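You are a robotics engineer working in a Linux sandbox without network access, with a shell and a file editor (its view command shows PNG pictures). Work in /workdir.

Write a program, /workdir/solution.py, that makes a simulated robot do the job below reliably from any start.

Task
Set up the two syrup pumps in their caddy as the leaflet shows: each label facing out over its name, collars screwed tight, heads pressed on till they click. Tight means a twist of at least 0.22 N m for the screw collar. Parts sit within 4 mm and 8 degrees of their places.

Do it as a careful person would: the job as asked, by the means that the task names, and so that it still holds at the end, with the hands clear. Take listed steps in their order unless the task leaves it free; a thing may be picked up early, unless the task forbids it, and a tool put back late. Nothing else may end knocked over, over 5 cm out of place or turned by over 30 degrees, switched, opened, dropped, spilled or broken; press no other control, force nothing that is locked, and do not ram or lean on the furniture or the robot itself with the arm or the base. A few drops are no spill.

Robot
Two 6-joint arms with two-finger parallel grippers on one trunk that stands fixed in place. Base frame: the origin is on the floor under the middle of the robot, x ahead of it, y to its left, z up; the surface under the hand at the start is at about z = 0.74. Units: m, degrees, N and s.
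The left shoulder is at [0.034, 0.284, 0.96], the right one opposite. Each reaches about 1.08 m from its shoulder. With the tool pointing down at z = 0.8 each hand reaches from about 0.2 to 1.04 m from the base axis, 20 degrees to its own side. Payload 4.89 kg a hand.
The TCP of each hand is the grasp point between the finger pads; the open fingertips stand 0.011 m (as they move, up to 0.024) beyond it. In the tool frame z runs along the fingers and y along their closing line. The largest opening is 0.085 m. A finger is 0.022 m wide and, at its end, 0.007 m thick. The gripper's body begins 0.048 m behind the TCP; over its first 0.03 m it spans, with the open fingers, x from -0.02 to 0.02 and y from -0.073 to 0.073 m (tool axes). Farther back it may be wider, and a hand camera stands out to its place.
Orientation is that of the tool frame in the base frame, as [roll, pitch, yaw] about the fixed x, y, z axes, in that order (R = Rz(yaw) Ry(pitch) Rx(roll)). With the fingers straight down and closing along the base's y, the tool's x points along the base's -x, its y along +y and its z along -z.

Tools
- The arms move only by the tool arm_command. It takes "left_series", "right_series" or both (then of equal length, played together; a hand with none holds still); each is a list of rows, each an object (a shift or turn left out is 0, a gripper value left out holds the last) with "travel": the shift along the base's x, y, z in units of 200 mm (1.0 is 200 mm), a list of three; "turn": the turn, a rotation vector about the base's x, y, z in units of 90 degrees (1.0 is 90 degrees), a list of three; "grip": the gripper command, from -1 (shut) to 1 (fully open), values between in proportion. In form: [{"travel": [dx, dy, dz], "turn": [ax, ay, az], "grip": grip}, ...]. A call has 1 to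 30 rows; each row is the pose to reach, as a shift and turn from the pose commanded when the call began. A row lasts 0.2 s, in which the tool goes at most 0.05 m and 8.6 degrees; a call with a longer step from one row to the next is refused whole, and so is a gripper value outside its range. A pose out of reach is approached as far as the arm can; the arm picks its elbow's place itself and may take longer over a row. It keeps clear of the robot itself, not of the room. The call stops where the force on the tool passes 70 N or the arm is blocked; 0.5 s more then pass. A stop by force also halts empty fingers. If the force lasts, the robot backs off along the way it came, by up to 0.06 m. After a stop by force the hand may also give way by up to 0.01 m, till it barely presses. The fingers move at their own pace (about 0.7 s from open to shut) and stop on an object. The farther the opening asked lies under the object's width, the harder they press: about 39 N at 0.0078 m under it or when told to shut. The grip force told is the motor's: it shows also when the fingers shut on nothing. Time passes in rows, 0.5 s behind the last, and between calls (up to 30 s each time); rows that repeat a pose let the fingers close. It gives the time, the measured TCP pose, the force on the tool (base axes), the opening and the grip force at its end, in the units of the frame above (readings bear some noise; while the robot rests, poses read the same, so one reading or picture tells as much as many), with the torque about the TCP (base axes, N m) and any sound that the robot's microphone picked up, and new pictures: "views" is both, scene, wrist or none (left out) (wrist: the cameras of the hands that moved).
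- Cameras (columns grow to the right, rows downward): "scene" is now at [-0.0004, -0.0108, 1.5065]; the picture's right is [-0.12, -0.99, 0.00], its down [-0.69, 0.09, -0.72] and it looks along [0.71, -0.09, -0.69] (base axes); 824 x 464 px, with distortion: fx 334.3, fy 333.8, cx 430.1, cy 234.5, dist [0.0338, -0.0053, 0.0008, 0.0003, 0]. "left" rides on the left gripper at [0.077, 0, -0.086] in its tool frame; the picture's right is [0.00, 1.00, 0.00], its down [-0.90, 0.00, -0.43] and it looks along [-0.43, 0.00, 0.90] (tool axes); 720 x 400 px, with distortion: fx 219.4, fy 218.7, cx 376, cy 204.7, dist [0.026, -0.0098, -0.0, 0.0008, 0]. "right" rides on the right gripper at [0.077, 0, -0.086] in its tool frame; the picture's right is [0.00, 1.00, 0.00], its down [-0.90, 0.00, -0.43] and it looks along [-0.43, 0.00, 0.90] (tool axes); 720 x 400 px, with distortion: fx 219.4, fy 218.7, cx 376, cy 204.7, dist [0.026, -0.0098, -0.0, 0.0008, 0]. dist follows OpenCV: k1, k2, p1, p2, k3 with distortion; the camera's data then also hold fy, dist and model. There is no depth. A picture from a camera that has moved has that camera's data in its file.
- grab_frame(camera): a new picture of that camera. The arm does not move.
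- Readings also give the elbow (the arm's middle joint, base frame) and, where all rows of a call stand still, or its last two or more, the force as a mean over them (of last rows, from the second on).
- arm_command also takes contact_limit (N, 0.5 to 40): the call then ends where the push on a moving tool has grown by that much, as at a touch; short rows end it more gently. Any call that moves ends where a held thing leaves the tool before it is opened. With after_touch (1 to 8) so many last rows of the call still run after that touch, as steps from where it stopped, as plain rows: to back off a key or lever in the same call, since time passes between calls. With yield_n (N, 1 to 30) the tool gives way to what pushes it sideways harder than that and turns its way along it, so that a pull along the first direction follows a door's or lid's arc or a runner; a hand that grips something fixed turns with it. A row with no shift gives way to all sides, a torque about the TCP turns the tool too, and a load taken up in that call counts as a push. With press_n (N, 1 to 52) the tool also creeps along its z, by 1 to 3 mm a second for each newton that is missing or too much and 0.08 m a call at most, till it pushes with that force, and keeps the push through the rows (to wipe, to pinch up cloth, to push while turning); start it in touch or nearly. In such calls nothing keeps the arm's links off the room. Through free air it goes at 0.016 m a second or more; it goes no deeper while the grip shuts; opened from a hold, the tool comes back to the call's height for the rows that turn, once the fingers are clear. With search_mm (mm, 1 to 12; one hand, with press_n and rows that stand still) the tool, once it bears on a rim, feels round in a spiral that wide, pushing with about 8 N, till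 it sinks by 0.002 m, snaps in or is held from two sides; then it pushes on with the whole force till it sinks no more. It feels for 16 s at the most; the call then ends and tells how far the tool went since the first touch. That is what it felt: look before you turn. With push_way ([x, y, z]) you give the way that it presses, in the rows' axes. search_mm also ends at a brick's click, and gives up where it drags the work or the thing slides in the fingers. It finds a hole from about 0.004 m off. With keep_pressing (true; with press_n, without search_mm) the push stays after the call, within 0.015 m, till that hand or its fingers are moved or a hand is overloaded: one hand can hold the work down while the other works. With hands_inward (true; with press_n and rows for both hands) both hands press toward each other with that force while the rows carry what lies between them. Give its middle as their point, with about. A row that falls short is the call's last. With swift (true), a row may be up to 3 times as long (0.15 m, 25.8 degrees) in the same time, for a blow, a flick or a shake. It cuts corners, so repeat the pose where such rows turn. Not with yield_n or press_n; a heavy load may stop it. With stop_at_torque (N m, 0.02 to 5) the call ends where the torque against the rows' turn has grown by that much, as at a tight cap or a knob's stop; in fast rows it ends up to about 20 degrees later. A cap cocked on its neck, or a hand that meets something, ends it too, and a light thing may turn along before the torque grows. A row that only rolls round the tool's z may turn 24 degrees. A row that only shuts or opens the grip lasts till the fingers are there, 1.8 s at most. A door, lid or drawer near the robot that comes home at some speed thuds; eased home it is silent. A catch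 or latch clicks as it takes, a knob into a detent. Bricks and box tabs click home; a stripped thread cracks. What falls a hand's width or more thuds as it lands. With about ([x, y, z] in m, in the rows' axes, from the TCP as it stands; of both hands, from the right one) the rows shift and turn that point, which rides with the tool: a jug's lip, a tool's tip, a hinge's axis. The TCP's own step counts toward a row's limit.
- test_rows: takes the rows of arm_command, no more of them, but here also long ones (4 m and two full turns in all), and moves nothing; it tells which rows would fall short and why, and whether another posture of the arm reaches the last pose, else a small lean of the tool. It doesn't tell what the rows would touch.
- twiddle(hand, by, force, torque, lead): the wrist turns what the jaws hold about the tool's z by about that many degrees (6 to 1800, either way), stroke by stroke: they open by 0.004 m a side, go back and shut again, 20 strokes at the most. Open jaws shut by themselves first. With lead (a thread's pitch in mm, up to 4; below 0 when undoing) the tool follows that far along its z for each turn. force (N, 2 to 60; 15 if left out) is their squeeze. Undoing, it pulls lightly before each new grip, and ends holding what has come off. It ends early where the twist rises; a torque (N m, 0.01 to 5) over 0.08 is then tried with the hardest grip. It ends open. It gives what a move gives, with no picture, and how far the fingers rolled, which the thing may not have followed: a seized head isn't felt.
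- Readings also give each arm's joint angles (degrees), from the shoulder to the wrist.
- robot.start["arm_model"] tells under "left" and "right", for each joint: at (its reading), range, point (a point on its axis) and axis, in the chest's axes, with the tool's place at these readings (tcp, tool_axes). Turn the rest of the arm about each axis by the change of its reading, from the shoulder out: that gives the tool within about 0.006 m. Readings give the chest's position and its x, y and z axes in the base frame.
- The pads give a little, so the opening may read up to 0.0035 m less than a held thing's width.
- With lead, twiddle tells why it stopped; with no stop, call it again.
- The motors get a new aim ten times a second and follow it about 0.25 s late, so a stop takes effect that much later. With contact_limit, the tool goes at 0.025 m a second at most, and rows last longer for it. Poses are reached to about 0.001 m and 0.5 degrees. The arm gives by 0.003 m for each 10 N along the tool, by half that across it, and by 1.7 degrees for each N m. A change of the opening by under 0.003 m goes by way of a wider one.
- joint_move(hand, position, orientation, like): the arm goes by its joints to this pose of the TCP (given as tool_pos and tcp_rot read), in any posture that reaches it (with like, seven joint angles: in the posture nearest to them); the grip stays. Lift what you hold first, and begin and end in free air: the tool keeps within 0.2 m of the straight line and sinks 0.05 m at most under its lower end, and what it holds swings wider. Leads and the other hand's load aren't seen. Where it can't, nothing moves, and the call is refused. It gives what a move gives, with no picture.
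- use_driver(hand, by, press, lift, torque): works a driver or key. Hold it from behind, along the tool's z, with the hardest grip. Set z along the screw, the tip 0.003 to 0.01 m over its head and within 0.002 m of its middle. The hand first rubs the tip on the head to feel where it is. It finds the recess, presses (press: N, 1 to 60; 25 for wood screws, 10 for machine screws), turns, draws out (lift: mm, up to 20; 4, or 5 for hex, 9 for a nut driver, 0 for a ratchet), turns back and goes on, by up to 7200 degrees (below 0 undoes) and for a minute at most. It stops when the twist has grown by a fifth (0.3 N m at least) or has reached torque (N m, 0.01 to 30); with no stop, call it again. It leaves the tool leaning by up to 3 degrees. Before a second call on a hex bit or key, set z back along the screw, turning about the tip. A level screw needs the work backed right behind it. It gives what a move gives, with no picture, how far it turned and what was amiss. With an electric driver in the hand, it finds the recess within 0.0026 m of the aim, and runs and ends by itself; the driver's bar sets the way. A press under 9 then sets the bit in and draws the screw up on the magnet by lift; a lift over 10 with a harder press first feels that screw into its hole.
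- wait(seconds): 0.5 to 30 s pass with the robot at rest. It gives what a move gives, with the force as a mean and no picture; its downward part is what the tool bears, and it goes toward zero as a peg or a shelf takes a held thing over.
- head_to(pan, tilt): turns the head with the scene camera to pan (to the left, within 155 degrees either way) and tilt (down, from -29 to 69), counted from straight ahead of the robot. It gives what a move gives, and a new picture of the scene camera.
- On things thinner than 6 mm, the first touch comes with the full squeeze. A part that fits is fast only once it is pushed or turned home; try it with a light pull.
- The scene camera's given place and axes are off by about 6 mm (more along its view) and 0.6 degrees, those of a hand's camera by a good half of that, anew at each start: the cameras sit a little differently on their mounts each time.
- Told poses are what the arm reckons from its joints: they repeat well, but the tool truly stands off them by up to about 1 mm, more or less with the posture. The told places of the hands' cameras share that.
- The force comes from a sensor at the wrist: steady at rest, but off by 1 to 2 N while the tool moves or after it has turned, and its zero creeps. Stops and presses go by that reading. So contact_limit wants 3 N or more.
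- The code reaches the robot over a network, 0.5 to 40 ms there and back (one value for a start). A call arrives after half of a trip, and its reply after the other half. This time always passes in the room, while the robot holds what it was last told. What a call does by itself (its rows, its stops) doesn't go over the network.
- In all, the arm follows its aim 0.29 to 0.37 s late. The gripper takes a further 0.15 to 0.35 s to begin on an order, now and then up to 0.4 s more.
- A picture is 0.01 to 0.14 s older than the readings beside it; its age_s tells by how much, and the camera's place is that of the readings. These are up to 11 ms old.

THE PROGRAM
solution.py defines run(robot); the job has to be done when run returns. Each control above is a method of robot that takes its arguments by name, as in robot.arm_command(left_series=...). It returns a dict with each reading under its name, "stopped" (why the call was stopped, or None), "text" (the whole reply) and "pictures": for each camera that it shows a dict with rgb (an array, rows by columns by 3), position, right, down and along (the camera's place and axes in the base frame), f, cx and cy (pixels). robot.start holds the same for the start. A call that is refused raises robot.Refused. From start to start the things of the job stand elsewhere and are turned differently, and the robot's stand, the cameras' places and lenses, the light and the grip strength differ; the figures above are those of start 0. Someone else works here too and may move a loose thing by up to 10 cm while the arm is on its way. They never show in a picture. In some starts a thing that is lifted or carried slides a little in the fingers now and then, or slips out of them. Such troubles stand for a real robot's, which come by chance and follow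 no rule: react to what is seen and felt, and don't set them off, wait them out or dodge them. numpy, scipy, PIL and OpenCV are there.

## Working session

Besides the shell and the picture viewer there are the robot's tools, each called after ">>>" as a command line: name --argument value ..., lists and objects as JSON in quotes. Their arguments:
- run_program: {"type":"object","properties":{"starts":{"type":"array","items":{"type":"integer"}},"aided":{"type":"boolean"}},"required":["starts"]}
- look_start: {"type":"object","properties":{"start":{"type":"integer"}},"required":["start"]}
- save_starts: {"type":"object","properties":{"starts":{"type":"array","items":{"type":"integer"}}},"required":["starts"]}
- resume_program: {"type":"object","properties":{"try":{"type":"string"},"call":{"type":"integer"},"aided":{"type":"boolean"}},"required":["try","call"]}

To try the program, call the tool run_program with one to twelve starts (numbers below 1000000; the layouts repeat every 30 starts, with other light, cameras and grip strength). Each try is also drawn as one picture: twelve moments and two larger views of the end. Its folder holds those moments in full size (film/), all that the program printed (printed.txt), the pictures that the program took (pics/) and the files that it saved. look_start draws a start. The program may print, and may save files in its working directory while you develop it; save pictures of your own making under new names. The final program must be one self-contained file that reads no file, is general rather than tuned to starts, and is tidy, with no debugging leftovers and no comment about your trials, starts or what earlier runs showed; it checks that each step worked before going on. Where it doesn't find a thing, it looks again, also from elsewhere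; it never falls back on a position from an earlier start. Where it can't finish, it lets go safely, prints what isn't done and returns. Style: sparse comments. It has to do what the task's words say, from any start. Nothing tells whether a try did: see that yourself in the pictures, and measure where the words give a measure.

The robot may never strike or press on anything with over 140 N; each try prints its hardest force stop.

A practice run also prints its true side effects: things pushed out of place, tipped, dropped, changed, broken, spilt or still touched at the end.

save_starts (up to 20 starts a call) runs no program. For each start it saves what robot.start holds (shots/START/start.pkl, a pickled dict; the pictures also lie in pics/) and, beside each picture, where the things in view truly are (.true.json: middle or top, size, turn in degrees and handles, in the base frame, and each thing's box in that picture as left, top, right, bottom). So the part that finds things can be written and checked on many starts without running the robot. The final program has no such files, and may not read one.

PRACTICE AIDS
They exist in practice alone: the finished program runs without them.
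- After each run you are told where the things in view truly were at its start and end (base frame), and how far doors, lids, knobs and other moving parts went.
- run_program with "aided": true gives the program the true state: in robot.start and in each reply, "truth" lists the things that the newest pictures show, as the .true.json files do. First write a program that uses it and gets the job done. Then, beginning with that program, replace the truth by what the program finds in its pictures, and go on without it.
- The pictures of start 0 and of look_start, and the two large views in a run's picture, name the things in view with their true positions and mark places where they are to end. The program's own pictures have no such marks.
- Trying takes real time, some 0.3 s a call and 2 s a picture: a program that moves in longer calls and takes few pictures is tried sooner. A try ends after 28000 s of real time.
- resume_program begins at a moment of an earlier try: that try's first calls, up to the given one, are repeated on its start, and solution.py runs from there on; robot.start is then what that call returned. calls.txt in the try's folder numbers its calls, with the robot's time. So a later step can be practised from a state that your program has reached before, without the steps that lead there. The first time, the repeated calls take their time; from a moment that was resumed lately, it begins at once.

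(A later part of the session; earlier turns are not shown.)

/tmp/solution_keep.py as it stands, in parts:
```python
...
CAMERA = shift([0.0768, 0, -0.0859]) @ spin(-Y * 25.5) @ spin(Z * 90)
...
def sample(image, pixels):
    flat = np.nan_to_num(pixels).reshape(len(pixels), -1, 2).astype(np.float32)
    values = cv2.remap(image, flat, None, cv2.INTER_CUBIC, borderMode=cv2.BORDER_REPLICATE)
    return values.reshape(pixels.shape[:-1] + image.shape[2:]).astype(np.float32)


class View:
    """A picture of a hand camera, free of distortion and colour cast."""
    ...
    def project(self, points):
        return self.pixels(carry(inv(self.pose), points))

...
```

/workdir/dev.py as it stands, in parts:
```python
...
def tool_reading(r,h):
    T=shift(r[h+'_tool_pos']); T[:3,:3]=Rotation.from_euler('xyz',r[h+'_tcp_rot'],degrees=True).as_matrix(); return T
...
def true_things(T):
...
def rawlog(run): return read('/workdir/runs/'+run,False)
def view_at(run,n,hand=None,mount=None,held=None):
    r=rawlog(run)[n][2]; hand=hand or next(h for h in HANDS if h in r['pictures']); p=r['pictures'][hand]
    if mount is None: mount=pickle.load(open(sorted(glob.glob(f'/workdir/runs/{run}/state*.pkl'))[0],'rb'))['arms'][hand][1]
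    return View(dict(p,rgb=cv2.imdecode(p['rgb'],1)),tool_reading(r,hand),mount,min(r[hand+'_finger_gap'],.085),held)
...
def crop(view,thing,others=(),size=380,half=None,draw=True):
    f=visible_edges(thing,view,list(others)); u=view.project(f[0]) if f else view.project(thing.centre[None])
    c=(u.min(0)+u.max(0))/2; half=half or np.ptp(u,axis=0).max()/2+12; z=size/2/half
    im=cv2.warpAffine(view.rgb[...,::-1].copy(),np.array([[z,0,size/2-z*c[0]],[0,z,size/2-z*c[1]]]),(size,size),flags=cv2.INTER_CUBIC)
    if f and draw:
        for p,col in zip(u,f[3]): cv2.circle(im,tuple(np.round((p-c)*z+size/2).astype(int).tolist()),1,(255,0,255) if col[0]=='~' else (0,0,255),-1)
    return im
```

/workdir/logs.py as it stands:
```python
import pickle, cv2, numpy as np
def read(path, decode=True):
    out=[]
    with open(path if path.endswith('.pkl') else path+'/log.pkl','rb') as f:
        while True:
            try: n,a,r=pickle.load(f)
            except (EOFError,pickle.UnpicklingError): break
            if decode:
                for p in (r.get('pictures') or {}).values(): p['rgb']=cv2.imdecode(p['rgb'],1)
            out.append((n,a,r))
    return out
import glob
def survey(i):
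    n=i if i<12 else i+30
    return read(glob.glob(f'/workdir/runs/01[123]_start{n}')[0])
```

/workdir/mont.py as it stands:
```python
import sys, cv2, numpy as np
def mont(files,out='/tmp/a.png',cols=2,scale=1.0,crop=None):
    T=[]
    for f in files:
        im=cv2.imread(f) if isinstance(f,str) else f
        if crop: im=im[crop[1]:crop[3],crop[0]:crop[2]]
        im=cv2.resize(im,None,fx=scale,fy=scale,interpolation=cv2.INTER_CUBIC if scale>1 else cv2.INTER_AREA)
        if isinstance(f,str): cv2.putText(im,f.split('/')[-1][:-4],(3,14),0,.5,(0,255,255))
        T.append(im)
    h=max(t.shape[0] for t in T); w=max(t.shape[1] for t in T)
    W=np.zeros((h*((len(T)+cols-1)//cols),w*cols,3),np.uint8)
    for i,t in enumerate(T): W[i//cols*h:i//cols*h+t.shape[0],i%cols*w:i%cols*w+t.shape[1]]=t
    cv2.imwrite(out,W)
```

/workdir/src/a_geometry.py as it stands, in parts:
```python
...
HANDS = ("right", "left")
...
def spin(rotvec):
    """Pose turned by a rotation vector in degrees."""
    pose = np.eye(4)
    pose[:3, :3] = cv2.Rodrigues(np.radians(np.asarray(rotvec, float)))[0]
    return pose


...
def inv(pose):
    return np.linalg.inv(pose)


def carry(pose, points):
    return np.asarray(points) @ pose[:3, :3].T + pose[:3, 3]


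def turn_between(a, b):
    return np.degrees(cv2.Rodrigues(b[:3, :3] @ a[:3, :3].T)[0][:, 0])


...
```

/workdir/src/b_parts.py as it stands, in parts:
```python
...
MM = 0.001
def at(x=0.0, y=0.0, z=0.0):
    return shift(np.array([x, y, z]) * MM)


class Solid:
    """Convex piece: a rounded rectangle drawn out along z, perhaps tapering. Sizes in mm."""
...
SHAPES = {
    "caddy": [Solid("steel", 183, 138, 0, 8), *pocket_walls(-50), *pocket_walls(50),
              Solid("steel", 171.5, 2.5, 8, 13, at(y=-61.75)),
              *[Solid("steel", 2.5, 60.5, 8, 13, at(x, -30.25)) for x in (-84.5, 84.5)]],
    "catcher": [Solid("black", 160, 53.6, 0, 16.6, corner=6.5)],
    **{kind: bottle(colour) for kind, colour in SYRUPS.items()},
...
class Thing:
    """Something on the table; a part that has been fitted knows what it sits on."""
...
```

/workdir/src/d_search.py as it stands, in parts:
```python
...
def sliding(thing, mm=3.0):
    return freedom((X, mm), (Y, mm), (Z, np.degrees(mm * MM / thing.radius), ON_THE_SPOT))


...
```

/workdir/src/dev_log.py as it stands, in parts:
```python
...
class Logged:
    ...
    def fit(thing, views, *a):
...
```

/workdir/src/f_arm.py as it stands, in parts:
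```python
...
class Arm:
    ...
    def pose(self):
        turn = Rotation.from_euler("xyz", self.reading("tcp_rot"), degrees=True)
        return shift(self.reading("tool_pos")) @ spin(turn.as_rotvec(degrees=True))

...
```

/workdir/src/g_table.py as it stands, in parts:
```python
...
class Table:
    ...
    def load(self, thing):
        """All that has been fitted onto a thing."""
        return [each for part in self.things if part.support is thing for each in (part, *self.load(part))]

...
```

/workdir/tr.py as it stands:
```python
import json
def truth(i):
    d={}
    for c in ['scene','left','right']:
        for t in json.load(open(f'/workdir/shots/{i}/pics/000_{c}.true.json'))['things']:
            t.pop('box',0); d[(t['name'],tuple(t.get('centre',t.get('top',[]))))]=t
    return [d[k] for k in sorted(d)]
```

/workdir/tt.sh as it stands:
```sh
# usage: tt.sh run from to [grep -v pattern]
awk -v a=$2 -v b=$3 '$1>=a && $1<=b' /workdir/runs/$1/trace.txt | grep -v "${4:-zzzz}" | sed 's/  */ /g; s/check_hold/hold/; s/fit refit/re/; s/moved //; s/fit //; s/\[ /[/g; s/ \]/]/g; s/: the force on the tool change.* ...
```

```bash
cd /workdir && bash tt.sh 021_start169 88 109 look_from; bash tt.sh 021_start169 123 127 look_from; bash tt.sh 021_start175 33 46
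```

```text
88 . grasp/feel r 215.4 [694.3 -297. 876.6] F [0. 0.1 0.5] T [-0.02, -0.01, -0.01] g 42.1 0.0 
89 . take/grip r 217.1 [694.2 -296.9 876.7] F [-0.3 -0.1 0.5] T [0.02, 0.0, 0.0] g 30.2 39.8 
90 . pick/move r 218.6 [693.8 -297.1 920.9] F [-0.3 0. -3.9] T [0.0, -0.05, -0.01] g 30.2 39.8 
90 ADVANCE mango caddy t=218.6
90 INSERT mango caddy t=218.6
91 . carry_over/travel r 221.1 [811.1 -208.4 928.3] F [0.2 0.2 0.] T [-0.03, 0.04, 0.0] g 0.0 29.4 ): the held thing left the tool;
91 TROUBLE the mango slipped out of the fingers
91 ADVANCE mango caddy t=221.1
91 FIND mango@[811. -209. 858.] t=221.1
100 search mango [(1.03, [906.0, -214.0, 768.0], 90), (0.49, [654.0, -558.0, 810.0], 8)]
100 truly [([906.0, -215.0, 769.0], 90, -116.0)] yaw 64 axis [0.9 -0.4 0.]
100 GRASP mango@[906. -214. 768.] right 3.2 tilt 130 t=241.5
101 . grasp/travel r 255.2 [868.1 -198. 930.3] F [0.8 -0.5 -2.7] T [-0.09, -0.33, 0.13] g 67.7 0.0 
102 . look/look r 256.1 [868.3 -198.2 930.] F [1.7 -0.4 -2.8] T [-0.11, -0.25, 0.12] g 67.7 0.1 
102 re mango q 0.47 seen 60 [0.3 1.3 0.] [0. -0. -0.2] err [0. 2.5 -1.] yaw 180 tilt 90.0/90
103 . grasp/travel r 257.7 [869. -197.3 821.2] F [1.3 -0.6 -2.6] T [-0.08, -0.26, 0.14] g 67.7 0.0 
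104 . look/look r 258.6 [868.9 -197.3 821.3] F [1.1 0. -2.8] T [-0.15, -0.29, 0.09] g 67.7 0.0 
104 re mango q 0.43 seen 101 [0.7 -0.6 0.] [-0. 0. -0.2] err [0.7 1.9 -1.] yaw 180 tilt 90.0/90
105 . grasp/move r 259.9 [869.5 -197.3 816.3] F [1.5 -0.5 -2.6] T [-0.11, -0.25, 0.12] g 67.7 0.1 
106 . grasp/feel r 262.8 [869.5 -197.3 776.9] F [-0.2 -0.2 -0.1] T [0.02, -0.02, 0.03] g 67.7 0.1 
107 . take/grip r 265.2 [869.3 -197.3 776.5] F [-0.3 -0.2 -0.4] T [0.04, 0.01, 0.03] g 61.9 39.7 
108 . grasp/grip r 266.7 [869.3 -197.3 776.5] F [-0.4 -0.2 -0.4] T [0.01, -0.07, 0.04] g 68.8 0.1 
109 . grasp/move r 268.0 [869.1 -197.4 821.3] F [-0.3 -0.4 -1.] T [0.03, -0.13, 0.03] g 68.8 0.1 
109 TROUBLE the fingers missed the mango
109 ADVANCE mango caddy t=268.0
109 FIND mango@[907. -213. 768.] t=268.0
123 . grasp/move r 314.7 [877.2 -201.5 818.] F [-1.2 1.6 2.5] T [-0.2, 0.1, -0.17] g 68.8 0.1 
124 . grasp/feel r 317.6 [877.4 -201.4 778.] F [0. -0.3 0.] T [0.02, 0.01, 0.03] g 68.4 0.0 
125 . take/grip r 319.8 [877.3 -201.5 777.8] F [0.1 0.1 -0.3] T [-0.12, -0.05, -0.04] g 61.6 39.5 
126 . grasp/grip r 321.3 [877.3 -201.4 777.8] F [0.2 -0.2 -0.2] T [0.03, 0.01, 0.01] g 68.4 0.0 
127 . grasp/move r 322.6 [877.1 -201.3 823.] F [0.3 0.1 -0.7] T [-0.01, -0.01, -0.02] g 68.4 0.1 
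127 TROUBLE the fingers missed the mango
127 ADVANCE mango caddy t=322.6
127 FIND mango@[907. -214. 768.] t=322.6
33 . look/look r 94.8 [547.7 -82.1 929.6] F [-0.1 -0.1 0.] T [0.0, -0.01, 0.0] g 66.4 0.1 
33 re catcher q 0.52 seen 68 [-2.6 -2.2 0.] [0. 0. 0.9] err [-3.7 -1.6 0.5] yaw -180 tilt 0.0/0
34 . grasp/travel r 96.2 [545.4 -84.3 812.5] F [1.5 0.3 0.3] T [-0.06, 0.21, 0.02] g 66.4 0.1 
35 . look/look r 97.0 [545.5 -84.4 812.6] F [0.8 0.2 0.2] T [-0.05, 0.11, 0.02] g 66.4 0.1 
35 re catcher q 0.47 seen 96 [-0.9 0.9 0.] [0. 0. -0.9] err [-4.6 -0.7 0.5] yaw 180 tilt 0.0/0
36 . grasp/move r 98.0 [544.3 -83.3 807.3] F [0.8 -0.2 0.4] T [0.03, 0.12, 0.03] g 66.4 0.1 
37 . grasp/feel r 100.9 [544.9 -83.1 767.2] F [-0.6 0.7 -0.1] T [-0.11, -0.07, 0.0] g 66.4 0.1 
38 . take/grip r 102.9 [544.8 -83.1 767.4] F [-0.6 0.4 0.1] T [-0.08, -0.07, -0.01] g 54.0 31.3 
39 . pick/move r 104.4 [544.8 -83.9 812.2] F [-0.2 0.4 -1.5] T [-0.08, -0.01, -0.04] g 54.0 31.3 
39 ADVANCE catcher caddy t=104.4
39 INSERT catcher caddy t=104.4
40 . carry_over/travel r 107.3 [686.8 -49.5 831.9] F [0.3 0.4 -1.] T [-0.19, 0.11, -0.01] g 54.0 31.5 
41 . look/look r 108.2 [686.9 -49.5 831.9] F [0.7 0.8 -1.3] T [-0.25, 0.17, 0.0] g 54.0 31.0 
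41 hold catcher q 0.52 seen 86 [-0.3 0.3 -9.3] [0. 0. -0.1] err [-1.4 -3.7 -9.3] yaw 180 tilt 0.1/0
41 re caddy q 0.59 seen 306 [-0.4 0.5 0.] [0. 0. -0.3] err [-0.2 0.4 0.5] yaw 0 tilt 0.0/0
42 . lower/gauge r 110.0 [682.3 -48.4 802.7] F [0.6 1.3 -0.6] T [-0.32, 0.14, -0.01] g 54.0 31.9 
43 . gauge/feel r 113.1 [682.3 -48.2 781.1] F [0.2 0.4 1.5] T [0.13, 0.04, 0.06] g 54.0 31.3 
44 . lower/gauge r 114.1 [687.7 -48.4 785.5] F [0.2 0.1 -0.6] T [-0.02, 0.05, 0.0] g 54.0 31.8 
45 . lower/feel r 115.7 [687.7 -48. 781.2] F [-0.4 -0.3 0.7] T [0.09, -0.05, 0.0] g 54.0 31.1 ) TOUCH
46 . insert/lower r 116.8 [687.8 -47.1 783.9] F [-0.1 -0.1 -0.6] T [0.01, -0.02, -0.02] g 54.0 31.5 
```

```bash
cd /workdir && cat dev.py; cat src/c_vision.py
```

```text
"""Offline helpers: loads the source modules into one namespace."""
import glob, time, sys
for f in sorted(glob.glob('/workdir/src/[a-z]_*.py')): exec(compile(open(f).read(), f, 'exec'))
from logs import read, survey as survey_log
from mont import mont
from tr import truth as start_truth
np.set_printoptions(precision=2, suppress=True, linewidth=200)
KIND={'syrup caddy':'caddy','drip catcher':'catcher','lime syrup bottle':'lime','mango syrup bottle':'mango','pump barrel':'barrel','pump plunger':'plunger','screw collar':'collar','pump head':'head','drying stand':'stand','syrup pump leaflet':'leaflet'}
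def tool_reading(r,h):
    T=shift(r[h+'_tool_pos']); T[:3,:3]=Rotation.from_euler('xyz',r[h+'_tcp_rot'],degrees=True).as_matrix(); return T
def tool_camera(p):
    T=shift(p['position']); T[:3,:3]=Rotation.from_matrix(np.array([p['right'],p['down'],p['along']]).T).as_matrix(); return T@inv(CAMERA)
def views_of(L,source='camera',cal=True):
    out={}
    for h in HANDS:
        V=[View(r['pictures'][h], tool_camera(r['pictures'][h]) if source=='camera' else tool_reading(r,h), CAMERA, .085) for n,a,r in L if h in r['pictures']]
        if cal:
            M=find_mount(V)
            for v in V: v.mount=M
        out[h]=V
    return out
MID={'caddy':(0,0,22.5),'catcher':(0,0,8.5),'lime':(0,0,66),'mango':(0,0,66),'barrel':(0,0,67),'plunger':(0,0,46),'collar':(0,0,16.5),'head':(0,-23,12),'stand':(0,0,63),'leaflet':(0,0,132.5)}
def true_things(T):
    out=[]
    for t in T:
        k=KIND.get(t['name'])
        if not k or any(o.kind==k and norm(o.true_centre-t['centre'])<.004 for o in out): continue
        P=shift(t['centre'])@spin(Z*t['yaw'])@shift(-np.array(MID[k])*MM)
        if k not in('barrel','plunger') and abs(P[2,3]-TABLE)<.0012: P[2,3]=TABLE
        o=Thing(k,P); o.true_centre=np.array(t['centre']); o.tilt=t['tilt']; out.append(o)
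    return out
def survey_truth(i,L): return true_things([t for l in L for t in l[2].get('truth',[])]+start_truth(i))
def overlay(view,thing,others=(),zoom=4,pad=12,size=None):
    f=visible_edges(thing,view,list(others))
    if not f: return None
    u=view.project(f[0]); a=np.maximum(u.min(0).astype(int)-pad,0); b=u.max(0).astype(int)+pad
    if size: zoom=size/max(b-a)
    im=cv2.resize(view.rgb[a[1]:b[1],a[0]:b[0],::-1],None,fx=zoom,fy=zoom,interpolation=cv2.INTER_CUBIC)
    for p,c in zip(u,f[3]):
        q=np.round((p-a+.5)*zoom-.5).astype(int); cv2.circle(im,tuple(map(int,q)),1,(255,0,255) if c[0]=='~' else (0,0,255),-1)
    return im
def file_view(path,mount,opening=.085):
    import json
    p=json.load(open(path[:-4]+'.json')); p['rgb']=cv2.imread(path)[:,:,::-1].copy()
    return View(p,tool_camera(p),mount,opening)
import pickle, os
def cached(i):
    L=survey_log(i); f=f'/tmp/mount{i}.pkl'
    V=views_of(L,'tool',cal=not os.path.exists(f))
    if not os.path.exists(f): pickle.dump({h:V[h][0].mount for h in HANDS},open(f,'wb'))
    M=pickle.load(open(f,'rb'))
    for h in HANDS:
        for v in V[h]: v.mount=M[h]
    return V, survey_truth(i,L)
def world(i):
    e,K,B=pickle.load(open(f'/tmp/world{i}.pkl','rb'))
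    return e,[Thing(k,p) for k,p in K],[Thing('clutter',p,[Solid('glass',s[0],s[1],0,s[2])]) for p,s in B]
COL=dict(caddy=(150,150,150),catcher=(30,30,30),lime=(0,200,0),mango=(0,140,255),barrel=(255,0,255),plunger=(255,0,0),collar=(0,200,220),head=(0,0,0),stand=(120,120,60),leaflet=(200,200,200),clutter=(0,0,220),hand=(0,120,0))
def plan_pic(things,label='',s=500):
    im=np.full((int(.72*s),int(1.04*s),3),255,np.uint8)
    for t in things:
        for so in t.solids:
            c=carry(t.pose,so.corners); u=np.c_[(.5-c[:,1])*s,(1.17-c[:,0])*s]
            cv2.polylines(im,[cv2.convexHull((u*8).astype(np.int32))],True,COL[t.kind],1,cv2.LINE_AA,3)
    cv2.putText(im,label,(3,16),0,.6,(0,0,0)); im[-1]=0; im[:,-1]=0; return im
@functools.lru_cache(8)
def rawlog(run): return read('/workdir/runs/'+run,False)
def view_at(run,n,hand=None,mount=None,held=None):
    r=rawlog(run)[n][2]; hand=hand or next(h for h in HANDS if h in r['pictures']); p=r['pictures'][hand]
    if mount is None: mount=pickle.load(open(sorted(glob.glob(f'/workdir/runs/{run}/state*.pkl'))[0],'rb'))['arms'][hand][1]
    return View(dict(p,rgb=cv2.imdecode(p['rgb'],1)),tool_reading(r,hand),mount,min(r[hand+'_finger_gap'],.085),held)
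def fits(run): return pickle.load(open(f'/workdir/runs/{run}/fits.pkl','rb'))
def unpack(f):
    n,hand,tool,mount,op,held=f['views'][-1]
    return as_one([Thing(*t) for t in f['things']]),view_at(f['run'],n,hand,mount,Thing(*held[0]) if held else None),[Thing(*o) for o in f['others']]
def crop(view,thing,others=(),size=380,half=None,draw=True):
    f=visible_edges(thing,view,list(others)); u=view.project(f[0]) if f else view.project(thing.centre[None])
    c=(u.min(0)+u.max(0))/2; half=half or np.ptp(u,axis=0).max()/2+12; z=size/2/half
    im=cv2.warpAffine(view.rgb[...,::-1].copy(),np.array([[z,0,size/2-z*c[0]],[0,z,size/2-z*c[1]]]),(size,size),flags=cv2.INTER_CUBIC)
    if f and draw:
        for p,col in zip(u,f[3]): cv2.circle(im,tuple(np.round((p-c)*z+size/2).astype(int).tolist()),1,(255,0,255) if col[0]=='~' else (0,0,255),-1)
    return im


# ---------------------------------------------------------------- pictures

CAMERA = shift([0.0768, 0, -0.0859]) @ spin(-Y * 25.5) @ spin(Z * 90)
# Straight stretches of the open hand's outline, in mm of the tool frame.
HAND_OUTLINE = np.array([
    [10.81, 43.01, 7.21, 10.58, 48.07, 7.72], [-5.43, 42.64, 10.98, 7.44, 42.53, 10.57],
    [-10.94, 42.49, -21.65, -11.51, 42.9, 9.82], [7.26, 55.55, -2.41, 7.16, 55.64, -19.85],
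    [16.43, 21.78, -58.11, 16.33, 30.25, -48.21], [17.09, 38.28, -57.01, 16.8, 32.9, -63.39],
    [-11.78, 60.91, -47.31, -10.54, 61.36, -37.98], [12.04, 73.5, -40.98, 12.1, 70.99, -60.11],
    [10.02, 6.12, -48.95, 9.87, 10.16, -48.45], [10.79, -1.19, -51.23, 9.73, 2.66, -49.93],
    [7.13, 60.8, -31.54, 7.02, 65.59, -33.17]]).reshape(-1, 2, 3) * MM
SCATTER = np.random.default_rng(0).standard_normal((1200, 6)) * np.linspace(0, 1.3, 1200)[:, None] ** 0.3


def ramp(value, low, high):
    return np.clip((value - low) / (high - low), 0, 1)


def likeness(colour, rgb):
    """How much pixels look like a colour, from 0 to 1."""
    red, green, blue = (rgb[..., k] + 4 for k in range(3))
    top, least = np.maximum(np.maximum(red, green), blue), np.minimum(np.minimum(red, green), blue)
    vivid = 1 - least / top
    if colour in ("black", "hole"):
        return ramp(top, 120, 60) * ramp(top - least, 40, 20)
    if colour == "green":
        return ramp(1 - np.maximum(red, blue) / green, 0.1, 0.25)
    if colour == "blue":
        return ramp(1 - red / blue, 0.15, 0.4)
    if colour in ("orange", "gold"):
        hue = (green - blue) / np.maximum(red - blue, 1)
        return ramp(1 - blue / red, 0.25, 0.5) * ramp(hue, 0.25, 0.4) * ramp(hue, 1.2, 1.0)
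    if colour in ("white", "pale"):
        return ramp(least, 70, 190) * ramp(vivid, 0.35, 0.2)
    if colour == "ivory":
        return ramp((red + green) / 2 - blue, -5, 15) * likeness("white", rgb)
    if colour == "vivid":
        return np.maximum(ramp(vivid, 0.2, 0.3) * ramp(top, 30, 50), ramp(1 - 2 * red / (green + blue), 0.07, 0.12))
    return ramp(vivid, 0.5, 0.3)


def sample(image, pixels):
    flat = np.nan_to_num(pixels).reshape(len(pixels), -1, 2).astype(np.float32)
    values = cv2.remap(image, flat, None, cv2.INTER_CUBIC, borderMode=cv2.BORDER_REPLICATE)
    return values.reshape(pixels.shape[:-1] + image.shape[2:]).astype(np.float32)


class View:
    """A picture of a hand camera, free of distortion and colour cast."""

    def __init__(self, picture, tool, mount, opening, held=None):
        self.tool, self.mount, self.opening, self.held = tool, mount, opening, [held] if held else []
        self.lens = np.array([[picture["f"], 0, picture["cx"]],
                              [0, picture.get("fy", picture["f"]), picture["cy"]], [0, 0, 1]])
        raw = np.asarray(picture["rgb"], np.float32)
        self.size = np.array(raw.shape[1::-1])
        source = cv2.initUndistortRectifyMap(self.lens, np.asarray(picture.get("dist", np.zeros(5)), float), None,
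                                             self.lens, tuple(self.size), cv2.CV_32FC2)[0]
        self.framed = np.pad(((source > 2) & (source < self.size - 3)).all(-1)[3:-3, 3:-3], 3)
        some = raw[::4, ::4].reshape(-1, 3)
        grey = some[(np.ptp(some, axis=1) < 0.25 * some.max(1)) & (some[:, 1] > 60) & (some[:, 1] < 190)]
        cast = np.median(grey / grey.mean(1, keepdims=True), 0) if len(grey) else np.ones(3)
        self.rgb = np.clip(cv2.remap(raw, source, None, cv2.INTER_CUBIC) / cast, 0, 255).astype(np.uint8)

    @property
    def pose(self):
        return self.tool @ self.mount

    @property
    def eye(self):
        return self.pose[:3, 3]

    def pixels(self, local):
        return local[..., :2] / np.maximum(local[..., 2:], 0.004) * np.diag(self.lens)[:2] + self.lens[:2, 2]

    def project(self, points):
        return self.pixels(carry(inv(self.pose), points))

    def cover(self, things, margin):
        """Mask of the pixels that these things take up."""
        mask = np.zeros(self.framed.shape, np.uint8)
        for thing in things:
            for solid in thing.solids:
                local = carry(inv(self.pose) @ thing.pose, np.r_[solid.corners, solid.edges[:, 0]])
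                local = local[local[:, 2] > 0.005]
                if solid.colour != "camera" and len(local):
                    cv2.fillConvexPoly(mask, cv2.convexHull(np.round(self.pixels(local)).astype(np.int32)), 1)
        return cv2.dilate(mask, np.ones((2 * margin + 1,) * 2, np.uint8)) > 0

    def free(self):
        return self.framed & ~self.cover([Thing("hand", self.tool, gripper(round(self.opening / MM)))], 3)

    def shows(self, points):
        column, row = np.moveaxis(np.clip(np.round(self.project(points)), 0, self.size - 1).astype(int), -1, 0)
        return self.free[row, column]

    def crossings(self, points, things):
        """For the lines of sight through points: where they enter and leave each solid (0 at the point, 1 at the eye)."""
        solids = [(thing.pose, solid) for thing in things for solid in thing.solids if solid.colour != "glass"]
        normals = [solid.normals @ pose[:3, :3].T for pose, solid in solids]
        offsets = np.concatenate([solid.offsets + n @ pose[:3, 3] for n, (pose, solid) in zip(normals, solids)])
        first = np.cumsum([0] + [len(n) for n in normals[:-1]])
        normals = np.concatenate(normals)
        height = (points @ normals.T - offsets + 0.0001).astype(np.float32)
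        slope = ((self.eye - points) @ normals.T + 1e-9).astype(np.float32)
        where = -height / slope
        enter = np.maximum.reduceat(np.where(slope < 0, where, -np.inf), first, 1)
        leave = np.minimum.reduceat(np.where(slope > 0, where, np.inf), first, 1)
        return enter, leave, np.array([solid.colour for _, solid in solids])

    def sees(self, points, thing, others):
        """Which of these points of the thing are in the picture and not hidden."""
        enter, leave, _ = self.crossings(points.reshape(-1, 3), [thing, *self.in_the_way(thing, others)])
        return self.shows(points) & ~((enter < leave) & (leave > 0) & (enter < 1)).any(1).reshape(points.shape[:-1])

    def in_the_way(self, thing, others):
        sight = thing.centre - self.eye
        return [other for other in others + self.held
                if norm(np.cross(other.centre - self.eye, unit(sight))) < other.radius + thing.radius]


def twist(change, pivot):
    """Small move: a shift and a turn in radians about the pivot."""
    return shift(change[:3]) @ spin_about(pivot, np.degrees(change[3:6]))


class Edges:
    """Model edges in one picture, with the picture's edges that lie across each of them."""

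    STEP = 0.5

    def __init__(self, view, points, tangents, outward, colours, pivot, reach):
        pixels = view.project(points)
        along = view.project(points + tangents / 2) - view.project(points - tangents / 2)
        across = unit(along)[:, ::-1] * [1, -1]
        across *= np.sign(((view.project(points + outward * 1e-4) - pixels) * across).sum(1) + 1e-12)[:, None]
        self.weight = np.minimum(norm(along), 5.0) / 5
        slope = np.stack([((view.project(points + axis * 1e-5) - pixels) * across).sum(1) / 1e-5
                          for axis in (X, Y, Z)], 1)
        self.jacobian = np.c_[slope, np.cross(points - pivot, slope)]

        offsets = np.arange(-reach - 2, reach + 2.01, self.STEP)
        spots = pixels[:, None] + across[:, None] * offsets[:, None]
        profile = np.mean([sample(view.rgb, spots + side * unit(along)[:, None]) for side in (-1, 0, 1)], 0)
        contrast = norm(profile[:, 4:-2] - profile[:, 2:-4])
        before, here, after = contrast[:, :-2], contrast[:, 1:-1], contrast[:, 2:]
        self.strength = ((here > before) & (here >= after)) * here ** 2 / (here ** 2 + 20.0 ** 2)
        self.offset = offsets[4:-4] + self.STEP * np.clip(
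            (after - before) / np.maximum(4 * here - 2 * before - 2 * after, 1e-3), -0.5, 0.5)
        for colour in set(colours):
            rows = colours == colour
            like = likeness(colour.lstrip("~"), profile[rows])
            inner, outer = like[:, :-8], like[:, 8:]
            if colour[0] == "~" or colour in ("steel", "grey"):
                self.strength[rows] *= np.maximum(inner, outer)
            elif colour == "white":
                step = profile[rows, :-8] - profile[rows, 8:]
                warmer = ramp(step @ np.float32([0.5, 0.5, -1]), -2, 5)
                self.strength[rows] *= ramp(inner, 0.0, 0.6) * (0.5 * warmer + 0.5 * (step[..., 1] > 0))
            elif colour in ("black", "hole"):
                self.strength[rows] *= (0.3 + 0.7 * inner) * (profile[rows, 5:-3] > profile[rows, 3:-5])[..., 1]
            else:
                self.strength[rows] *= ramp(inner - outer, 0.0, 0.5)
        best = np.argsort(-self.strength, 1)[:, :2 + int(reach) // 3]
        self.strength, self.offset = (np.take_along_axis(a, best, 1) for a in (self.strength, self.offset))


def best_change(edges, freedom):
    """The move within the freedom (6 x n, one standard deviation a column) that lays the edges best.

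    Also gives how well each edge is then matched."""
    jacobian, weight, strength, offset = (np.concatenate([getattr(e, name) for e in edges])
                                          for name in ("jacobian", "weight", "strength", "offset"))
    jacobian = jacobian @ freedom
    count = freedom.shape[1]

    def match(shifts, blur):
        return strength * np.exp(-0.5 * ((offset - shifts[:, None]) / blur) ** 2)

    grid = np.arange(-40, 41) * 0.5
    some = np.arange(0, len(weight), 1 + len(weight) // 700)
    table = (strength[some, None] * np.exp(-0.5 * ((offset[some, None] - grid[:, None]) / 1.2) ** 2)).max(2)
    trials = SCATTER[:, :count]
    cells = np.clip(np.round(trials @ jacobian[some].T * 2) + 40, 0, 80).astype(int)
    scores = table[np.arange(len(some)), cells] @ weight[some] - 0.3 * (trials ** 2).sum(1)
    results = []
    for change in trials[np.argsort(-scores)[:3]]:
        for blur in (1.5, 1.2, 1.0, 0.8, 0.7, 0.7, 0.7):
            share = match(jacobian @ change, blur)
            aim = (share * offset).sum(1) / (share.sum(1) + 1e-9)
            trust = weight * share.max(1)
            change = np.linalg.solve(jacobian.T @ (jacobian * trust[:, None]) + 0.5 * np.eye(count),
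                                     jacobian.T @ (trust * aim))
        matched = match(jacobian @ change, 0.9).max(1)
        results.append((weight @ matched - 0.3 * change @ change, freedom @ change, matched))
    return max(results, key=lambda result: result[0])[1:]


def visible_edges(thing, view, others):
    """Edges of the thing that the view shows; the colours of those inside its outline begin with ~."""
    solids = thing.outlined
    colours = np.concatenate([[solid.colour] * len(solid.edges) for solid in solids])
    points, tangents, one, other = np.moveaxis(np.concatenate([s.edges for s in solids]) @ thing.pose[:3, :3].T, 1, 0)
    points = points + thing.pose[:3, 3]
    sight = view.eye - points
    faces = ((one * sight).sum(1) > 0).astype(int) + ((other * sight).sum(1) > 0)
    keep = np.flatnonzero((faces == 1) | ((faces == 2) & ((one * other).sum(1) < 0.7)))
    keep = keep[view.shows(points[keep]) & (norm(sight[keep]) < 0.6)]
    if len(keep) < 4:
        return None
    enter, leave, crossed = view.crossings(points[keep], [thing, *view.in_the_way(thing, others)])
    hidden = ((enter < leave) & (leave > 0) & (enter < 1)).any(1)
    inner = (faces[keep] == 2) | ((enter < leave) & (crossed == colours[keep, None])).any(1)
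    colours = np.where(inner, np.char.add("~", colours[keep]), colours[keep])[~hidden]
    keep = keep[~hidden]
    return (points[keep], tangents[keep], (one + other)[keep], colours) if len(keep) >= 4 else None


def freedom(*ways):
    """Columns for best_change: (axis, mm) for a shift, (axis, degrees, lever from the pivot) for a turn."""
    return np.array([np.r_[np.cross(axis, lever[0]), axis] * np.radians(amount) if lever
                     else np.r_[axis, 0 * axis] * amount * MM for axis, amount, *lever in ways]).T


def fit(thing, views, others, ways, reach=10):
    """The thing laid onto the pictures, the share of its outline that is matched, and how much of it is seen."""
    quality = seen = 0.0
    for scale, span in ((1.0, reach), (0.3, 4)):
        edges, outline = [], []
        for view in views:
            found = visible_edges(thing, view, others)
            if found:
                edges.append(Edges(view, *found, thing.centre, span))
                outline.append(~np.char.startswith(found[3], "~") | (found[3] == "~steel"))
        if not edges:
            return thing, 0.0, 0.0
        change, matched = best_change(edges, ways * scale)
        thing = thing.moved(twist(change, thing.centre) @ thing.pose)
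        weight = np.concatenate([e.weight for e in edges]) * np.concatenate(outline)
        seen = weight.sum()
        quality = weight @ matched / max(seen, 1e-6)
    return thing, quality, seen


def find_mount(views):
    """Where the camera truly sits on the hand, from the outline of the open fingers."""
    view = copy.copy(views[0])
    view.rgb, view.tool, view.mount = np.mean([v.rgb for v in views], 0).astype(np.float32), np.eye(4), CAMERA
    ends = np.r_[HAND_OUTLINE, HAND_OUTLINE[:, ::-1] * [1, -1, 1]]
    share = np.linspace(0, 1, 7)[:, None]
    points = (ends[:, :1] * (1 - share) + ends[:, 1:] * share).reshape(-1, 3)
    tangents = np.repeat((ends[:, 1] - ends[:, 0]) / 6, 7, 0)
    outward = np.cross(tangents, points - view.eye)
    bright = cv2.GaussianBlur(np.clip(view.rgb[..., 1], 45, 90), (0, 0), 2.0)
    across = unit(view.project(points + outward * 0.01) - view.project(points))
    shifts = np.array(list(itertools.product(range(-8, 9), range(-8, 9), range(-14, 15, 2)))) * MM
    pixels = view.pixels(carry(inv(CAMERA), points) - shifts[:, None])
    contrast = (sample(bright, pixels + 2.5 * across) - sample(bright, pixels - 2.5 * across)).sum(1)
    view.mount = CAMERA @ shift(shifts[contrast.argmax()])
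    ways = freedom(*[(axis, 3) for axis in (X, Y, Z)], *[(axis, 0.6, ON_THE_SPOT) for axis in (X, Y, Z)])
    for span in (6, 3):
        shown = view.project(points)[:, 1] < view.size[1] - 8
        edges = Edges(view, points[shown], tangents[shown], outward[shown], np.full(shown.sum(), "black"),
                      view.eye, span)
        view.mount = inv(twist(best_change([edges], ways)[0], view.eye)) @ view.mount
    return view.mount
```

```bash
cd /workdir && export OMP_NUM_THREADS=1 OPENBLAS_NUM_THREADS=1 && cat > y1.py <<'EOF'
from dev import *
run='021_start175'; ims=[]
for n in (33,35,41):
    v=view_at(run,n); T=true_things(rawlog(run)[n][2]['truth']); c=next(t for t in T if t.kind=='catcher')
    ims.append(crop(v,c,[t for t in T if t is not c],size=520))
cv2.imwrite('/tmp/a.png',np.hstack(ims))
EOF
rm -f /tmp/a.png; python y1.py; grep "search catcher\|GRASP catcher" runs/021_start175/trace.txt
```

```text
30   search catcher [(0.71, [548.0, -82.0, 748.0], 0)]
30 GRASP catcher@[548. -82. 748.] right 1.6 tilt 0 t=63.0
```

View /tmp/a.png

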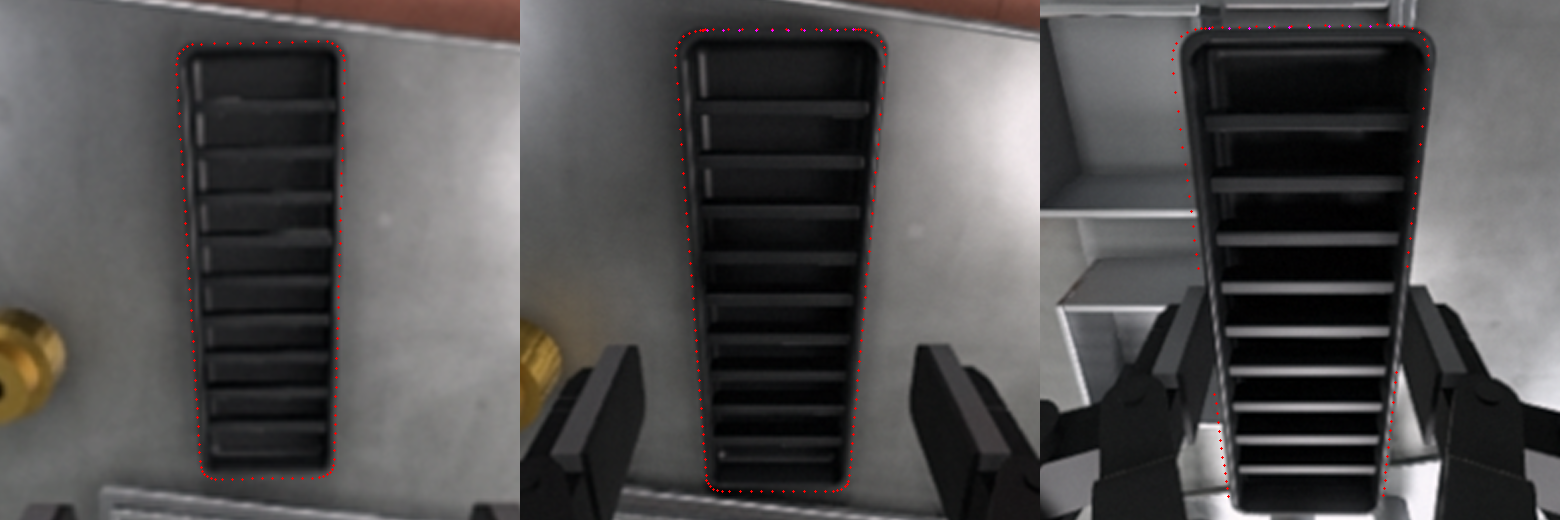

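```bash
cd /workdir && export OMP_NUM_THREADS=1 OPENBLAS_NUM_THREADS=1 && cat > y2.py <<'EOF'
from dev import *
cases=[]
for d in sorted(glob.glob('runs/01[89]*')+glob.glob('runs/02*')):
    run=d[5:]; ns=[int(l.split()[0]) for l in open(d+'/trace.txt') if 'fit refit catcher' in l][:2]
    V=[]
    with open(d+'/log.pkl','rb') as f:
        L=[pickle.load(f) for _ in range(max(ns)+1)]
    mounts=pickle.load(open(sorted(glob.glob(d+'/state*.pkl'))[0],'rb'))['arms']
    for n in ns:
        r=L[n][2]; h=next(h for h in HANDS if h in r['pictures'])
        V.append((r['pictures'][h],tool_reading(r,h),mounts[h][1],min(r[h+'_finger_gap'],.085),r['truth']))
    cases.append((run,V))
pickle.dump(cases,open('/tmp/catch.pkl','wb'))
EOF
python y2.py; cat > y3.py <<'EOF'
from dev import *
np.set_printoptions(precision=1)
R=[]
for run,V in pickle.load(open('/tmp/catch.pkl','rb')):
    row=[]
    for p,tool,mount,op,truth in V:
        v=View(dict(p,rgb=cv2.imdecode(p['rgb'],1)),tool,mount,op); c=next(t for t in true_things(truth) if t.kind=='catcher')
        P=c.pose if c.pose[:3,0]@tool[:3,0]>0 else c.pose@spin(Z*180)
        o=np.arange(-6,6.01,.1); res=[]
        for ax,sg,half,oth in ((0,1,80,np.arange(-16,17,2)),(0,-1,80,np.arange(-16,17,2)),(1,1,26.8,np.arange(-20,61,4)),(1,-1,26.8,np.arange(-20,61,4))):
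            pts=np.zeros((len(oth),len(o),3)); pts[...,ax]=sg*(half+o); pts[...,1-ax]=oth[:,None]; pts[...,2]=16.6
            prof=sample(v.rgb,v.project(carry(P,pts*MM))).mean((0,2)); g=ndimage.gaussian_filter1d(prof,4,order=1); res.append(o[g.argmax()])
        row+=[res[0],res[1],res[0]+res[1],res[2]+res[3]]
    R.append(row); print(run[:3],run[9:],np.array(row),(inv(CAMERA)@mount)[:3,3]*1000,turn_between(at(),inv(CAMERA)@mount))
print(np.median(R,0),np.std(R,0))
EOF
python y3.py
```

```text
018 31 [ 2.1 -2.3 -0.2 -1.5 -2.4 -0.3 -2.7 -0.2] [-0.9 -1.  -4.2] [-0.3 -0.1  0.1]
018 32 [-2.9 -1.2 -4.1  0.5 -3.2 -0.6 -3.8  0.1] [-0.1  0.6 -0.8] [-0.1  0.1 -0.3]
018 33 [-1.1 -3.4 -4.5  0.3 -2.4 -0.1 -2.5  0.2] [-1.2  0.9 -5.9] [-0.   0.1  0.1]
018 34 [-2.8 -1.1 -3.9  0.4 -2.7 -1.1 -3.8  0.2] [ 0.2 -0.6 -6. ] [-0.1  0.2 -0.1]
018 35 [-2.3 -2.2 -4.5  0.2 -2.7 -1.4 -4.1 -0.3] [-0.9 -0.  -4.9] [ 0.4 -0.  -0.3]
018 39 [-0.3 -1.1 -1.4 -4.7 -3.7 -1.  -4.7 -2.5] [0.5 1.6 1.4] [-0.1  0.5  0.2]
019 105 [-2.9 -1.2 -4.1  0.4 -2.4 -1.4 -3.8  0.1] [2.7 2.1 5. ] [ 0.1 -0.2  0.2]
019 106 [-2.5 -2.5 -5.  -0.8 -2.9 -2.1 -5.  -0.5] [1.1 2.3 5.7] [-0.1 -0.3 -0.1]
019 107 [-2.8 -1.3 -4.1 -4.4 -2.6 -1.2 -3.8 -2.6] [-0.2  3.   1.4] [ 0.  -0.2  0.2]
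019 119 [-2.8 -1.1 -3.9 -2.   0.3 -0.9 -0.6 -2.3] [ 2.6  1.9 -0.8] [-0.3  0.  -0.1]
019 90 [-0.1 -1.9 -2.  -1.6 -1.8 -0.7 -2.5 -2. ] [-0.7  0.  -2. ] [-0.1 -0.1 -0.1]
019 91 [-1.6  0.2 -1.4  0.4 -3.  -0.  -3.  -0.2] [-4.   2.1 -5. ] [-0.2 -0.  -0.1]
019 93 [-2.6 -3.2 -5.8  0.2 -2.3 -0.  -2.3  0.1] [-2.3  1.  -0.6] [0.  0.3 0.4]
019 99 [-3.4 -2.  -5.4 -4.7 -3.1 -0.8 -3.9 -2.4] [ 0.2 -1.2  2.9] [-0.   0.1 -0.2]
020 122 [-2.4 -1.7 -4.1  0.5 -2.8 -1.3 -4.1 -0. ] [ 2.9 -1.   1.5] [-0.2  0.   0.1]
020 124 [-3.  -1.3 -4.3  0.2 -3.2 -1.3 -4.5  0.1] [-1.  -2.6  1.3] [-0.  -0.3  0.3]
020 126 [-0.1 -0.9 -1.  -4.  -0.3 -0.6 -0.9 -2.6] [ 0.1  3.9 -3.2] [0.1 0.1 0.2]
020 128 [-2.2 -1.2 -3.4 -4.5 -2.7 -1.9 -4.6 -4.6] [-2.4 -2.7 -8.3] [0.  0.2 0. ]
020 130 [-2.2 -1.8 -4.  -0.4 -2.8 -2.2 -5.  -0.1] [-0.7  4.5 -0.5] [ 0.2  0.3 -0.2]
020 132 [-2.9 -1.8 -4.7  0.1 -3.1 -1.2 -4.3 -0.1] [-0.2  0.6 -3. ] [-0.1 -0.1  0.3]
020 134 [-2.7 -0.7 -3.4  0.1 -2.7 -0.2 -2.9 -0.1] [ 3.1  1.  -1.6] [-0.1 -0.1  0.3]
020 138 [-2.3 -2.1 -4.4 -0.  -3.1 -2.6 -5.7 -0.5] [ 1.3 -0.7  7.4] [-0.7  0.   0. ]
021 155 [-2.9 -0.9 -3.8  0.2 -2.6 -0.8 -3.4 -0. ] [ 1.7 -1.1 -1.4] [ 0.2  0.1 -0.2]
021 157 [-2.1 -2.1 -4.2 -1.9 -2.7 -1.9 -4.6 -0.1] [-4.2  3.1 -2.4] [0.2 0.  0.4]
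021 161 [-2.7 -1.8 -4.5 -0.1 -0.2 -0.9 -1.1 -0.1] [1.6 0.3 5.3] [ 0.2 -0.1 -0.1]
021 163 [-2.4 -2.1 -4.5 -1.9 -2.8 -1.5 -4.3 -2.4] [-0.4 -0.9 -1.2] [0.  0.2 0.3]
021 169 [-2.3 -2.2 -4.5  0.3 -2.1 -1.2 -3.3 -0.1] [-1.3  1.2 -5.2] [0.2 0.2 0.1]
021 170 [-3.2 -1.2 -4.4 -0.  -3.2 -0.5 -3.7 -0.2] [ 1.2 -1.8  6.3] [-0.1  0.2  0.3]
021 171 [-0.4 -0.3 -0.7 -4.7 -0.6  0.2 -0.4 -2.5] [2.3 2.1 7.4] [ 0.3 -0.   0.4]
021 172 [-3.3 -1.3 -4.6 -0.  -3.5 -0.6 -4.1 -0.2] [ 2.4  0.5 -3.1] [-0.1 -0.1 -0.2]
021 173 [-2.5 -1.7 -4.2 -0.4 -3.3 -0.7 -4.  -0.2] [-1.8 -2.3 -8.4] [0.  0.2 0.1]
021 175 [ 5.3 -3.7  1.6 -4.7  5.2  5.2 10.4 -4.3] [-1.4 -0.1 -2.4] [ 0.2 -0.4  0.3]
021 176 [-3.  -1.3 -4.3  0.3 -2.6 -1.2 -3.8 -0.1] [-0.3  3.4  3. ] [ 0.2  0.1 -0.1]
021 177 [-0.9 -0.5 -1.4 -1.8 -1.6  0.7 -0.9 -2.1] [-1.   4.  -1.1] [-0.4  0.   0.4]
[-2.5 -1.5 -4.1 -0.1 -2.7 -0.9 -3.8 -0.2] [1.7 0.8 1.6 1.9 1.6 1.3 2.7 1.3]
```

```bash
cd /workdir && export OMP_NUM_THREADS=1 OPENBLAS_NUM_THREADS=1 && cat > y4.py <<'EOF'
from dev import *
rows=[[],[]]
o=np.arange(-90,90,.125)
for run,V in pickle.load(open('/tmp/catch.pkl','rb')):
    for k,(p,tool,mount,op,truth) in enumerate(V):
        v=View(dict(p,rgb=cv2.imdecode(p['rgb'],1)),tool,mount,op); c=next(t for t in true_things(truth) if t.kind=='catcher')
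        P=c.pose if c.pose[:3,0]@tool[:3,0]>0 else c.pose@spin(Z*180)
        oth=np.arange(-16,17,2); pts=np.zeros((len(oth),len(o),3)); pts[...,0]=o; pts[...,1]=oth[:,None]; pts[...,2]=16.6
        rows[k].append(sample(v.rgb,v.project(carry(P,pts*MM))).mean(0))
        if run.endswith('155'): print(carry(inv(P),v.eye)*1000)
im=np.vstack([np.repeat(np.array(r),8,0) for r in rows]); cv2.imwrite('/tmp/a.png',np.clip(im[...,::-1]*1.8,0,255).astype(np.uint8))
for r in rows:
    g=ndimage.gaussian_filter1d(np.mean(r,(0,2)),3,order=1)
    up=[round(o[i],1) for i in range(1,len(o)-1) if g[i]>g[i-1] and g[i]>g[i+1] and g[i]>.5]; dn=[round(o[i],1) for i in range(1,len(o)-1) if g[i]<g[i-1] and g[i]<g[i+1] and g[i]<-.5]
    print(np.array(up),np.array(dn))
EOF
rm -f /tmp/a.png; python y4.py; grep -n "USUAL\|def sliding" -A2 src/d_search.py | head -30
```

```text
[ 77.98  -1.9  276.32]
[ 78.97  -1.65 158.82]
[-69.9 -59.5 -51.8 -45.  -37.5 -30.  -23.  -15.6  -8.5  -0.6   5.9  14.   20.5  28.6  43.4  58.1  73.4  77.2  80.4] [-78.6 -67.2 -55.8 -41.1 -26.4 -11.5   3.1  18.1  32.6  47.5  62.4  75.2]
[-65.6 -58.1 -43.8 -29.  -14.5   0.1  14.8  29.1  38.1  43.8  58.2  73.8  77.1  80.   82.6] [-78.9 -63.5 -54.6 -40.1 -25.5 -10.9   3.8  18.4  33.   47.6  62.1  75.2]
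27:USUAL = {"leaflet": 0.4, "stand": 0.65, "caddy": 0.62, "lime": 0.38, "mango": 0.42, "catcher": 0.62, "plunger": 0.7,
28-         "collar": 0.58, "head": 0.7, "barrel": 0.6}
29-
--
111:def sliding(thing, mm=3.0):
112-    return freedom((X, mm), (Y, mm), (Z, np.degrees(mm * MM / thing.radius), ON_THE_SPOT))
113-
--
148:            results += [(trust * np.sqrt(score * quality) * seen / (seen + 5) / USUAL[kind], thing)
149:                        for trust, thing, quality, seen in fits if quality > 0.55 * USUAL[kind]]
150-    kept = []
151-    for result in sorted(results, key=lambda result: -result[0]):
```

View /tmp/a.png

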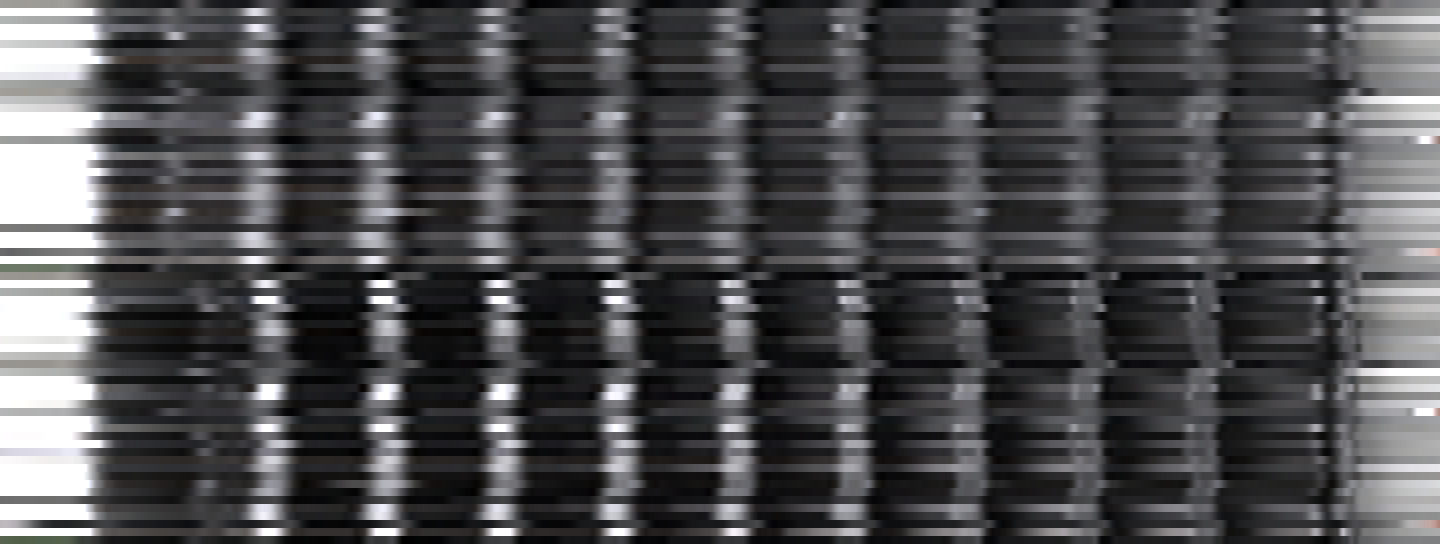

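```bash
cd /workdir && export OMP_NUM_THREADS=1 OPENBLAS_NUM_THREADS=1 && cat > y5.py <<'EOF'
from dev import *
C=[]
for run,V in pickle.load(open('/tmp/catch.pkl','rb')):
    C.append((run,[View(dict(p,rgb=cv2.imdecode(p['rgb'],1)),tool,mount,op) for p,tool,mount,op,_ in V],next(t for t in true_things(V[0][4]) if t.kind=='catcher')))
walls=[Solid("black",147,2.2,12.7,15.8,at(y=y)) for y in(-25.9,25.9)]+[Solid("black",2.2,41,12.7,15.8,at(x)) for x in(-78.9,78.9)]
M={'old':SHAPES['catcher'],'low':[Solid("black",160,53.8,0,15.6,corner=6.5)],'short':[Solid("black",159.4,53.8,0,15.8,corner=6.5)],
 'bars':[Solid("black",160,54,0,12.7,corner=6.5)]+walls+[Solid("black",3.5,42,12.7,12.8,at(x)) for x in range(-60,61,15)]}
for name,S in M.items():
    rng=np.random.default_rng(0); E=[]
    for run,V,c in C:
        P=c.pose if c.pose[:3,0]@V[0].tool[:3,0]>0 else c.pose@spin(Z*180)
        for _ in range(3):
            t=Thing('catcher',P@at(*rng.normal(0,1.5,2)),S)
            for v,mm in zip(V,(3,2)): t,q,_=fit(t,[v],[],sliding(t,mm))
            E.append([*(inv(P)@t.pose)[:2,3]*1000,q])
    E=np.array(E); print(name,E.mean(0),E.std(0),E.min(0),E.max(0))
EOF
python y5.py
```

```text
old [-0.07  0.09  0.63] [1.02 0.36 0.06] [-3.48 -0.73  0.45] [2.48 0.86 0.74]
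low [-0.42  0.09  0.66] [0.84 0.35 0.06] [-3.06 -0.72  0.46] [0.75 0.84 0.76]
short [-0.18  0.09  0.66] [0.86 0.36 0.06] [-2.76 -0.72  0.46] [1.05 0.84 0.76]
bars [ 0.02 -0.01  0.59] [0.39 0.42 0.06] [-0.72 -1.    0.34] [1.14 0.84 0.7 ]
```

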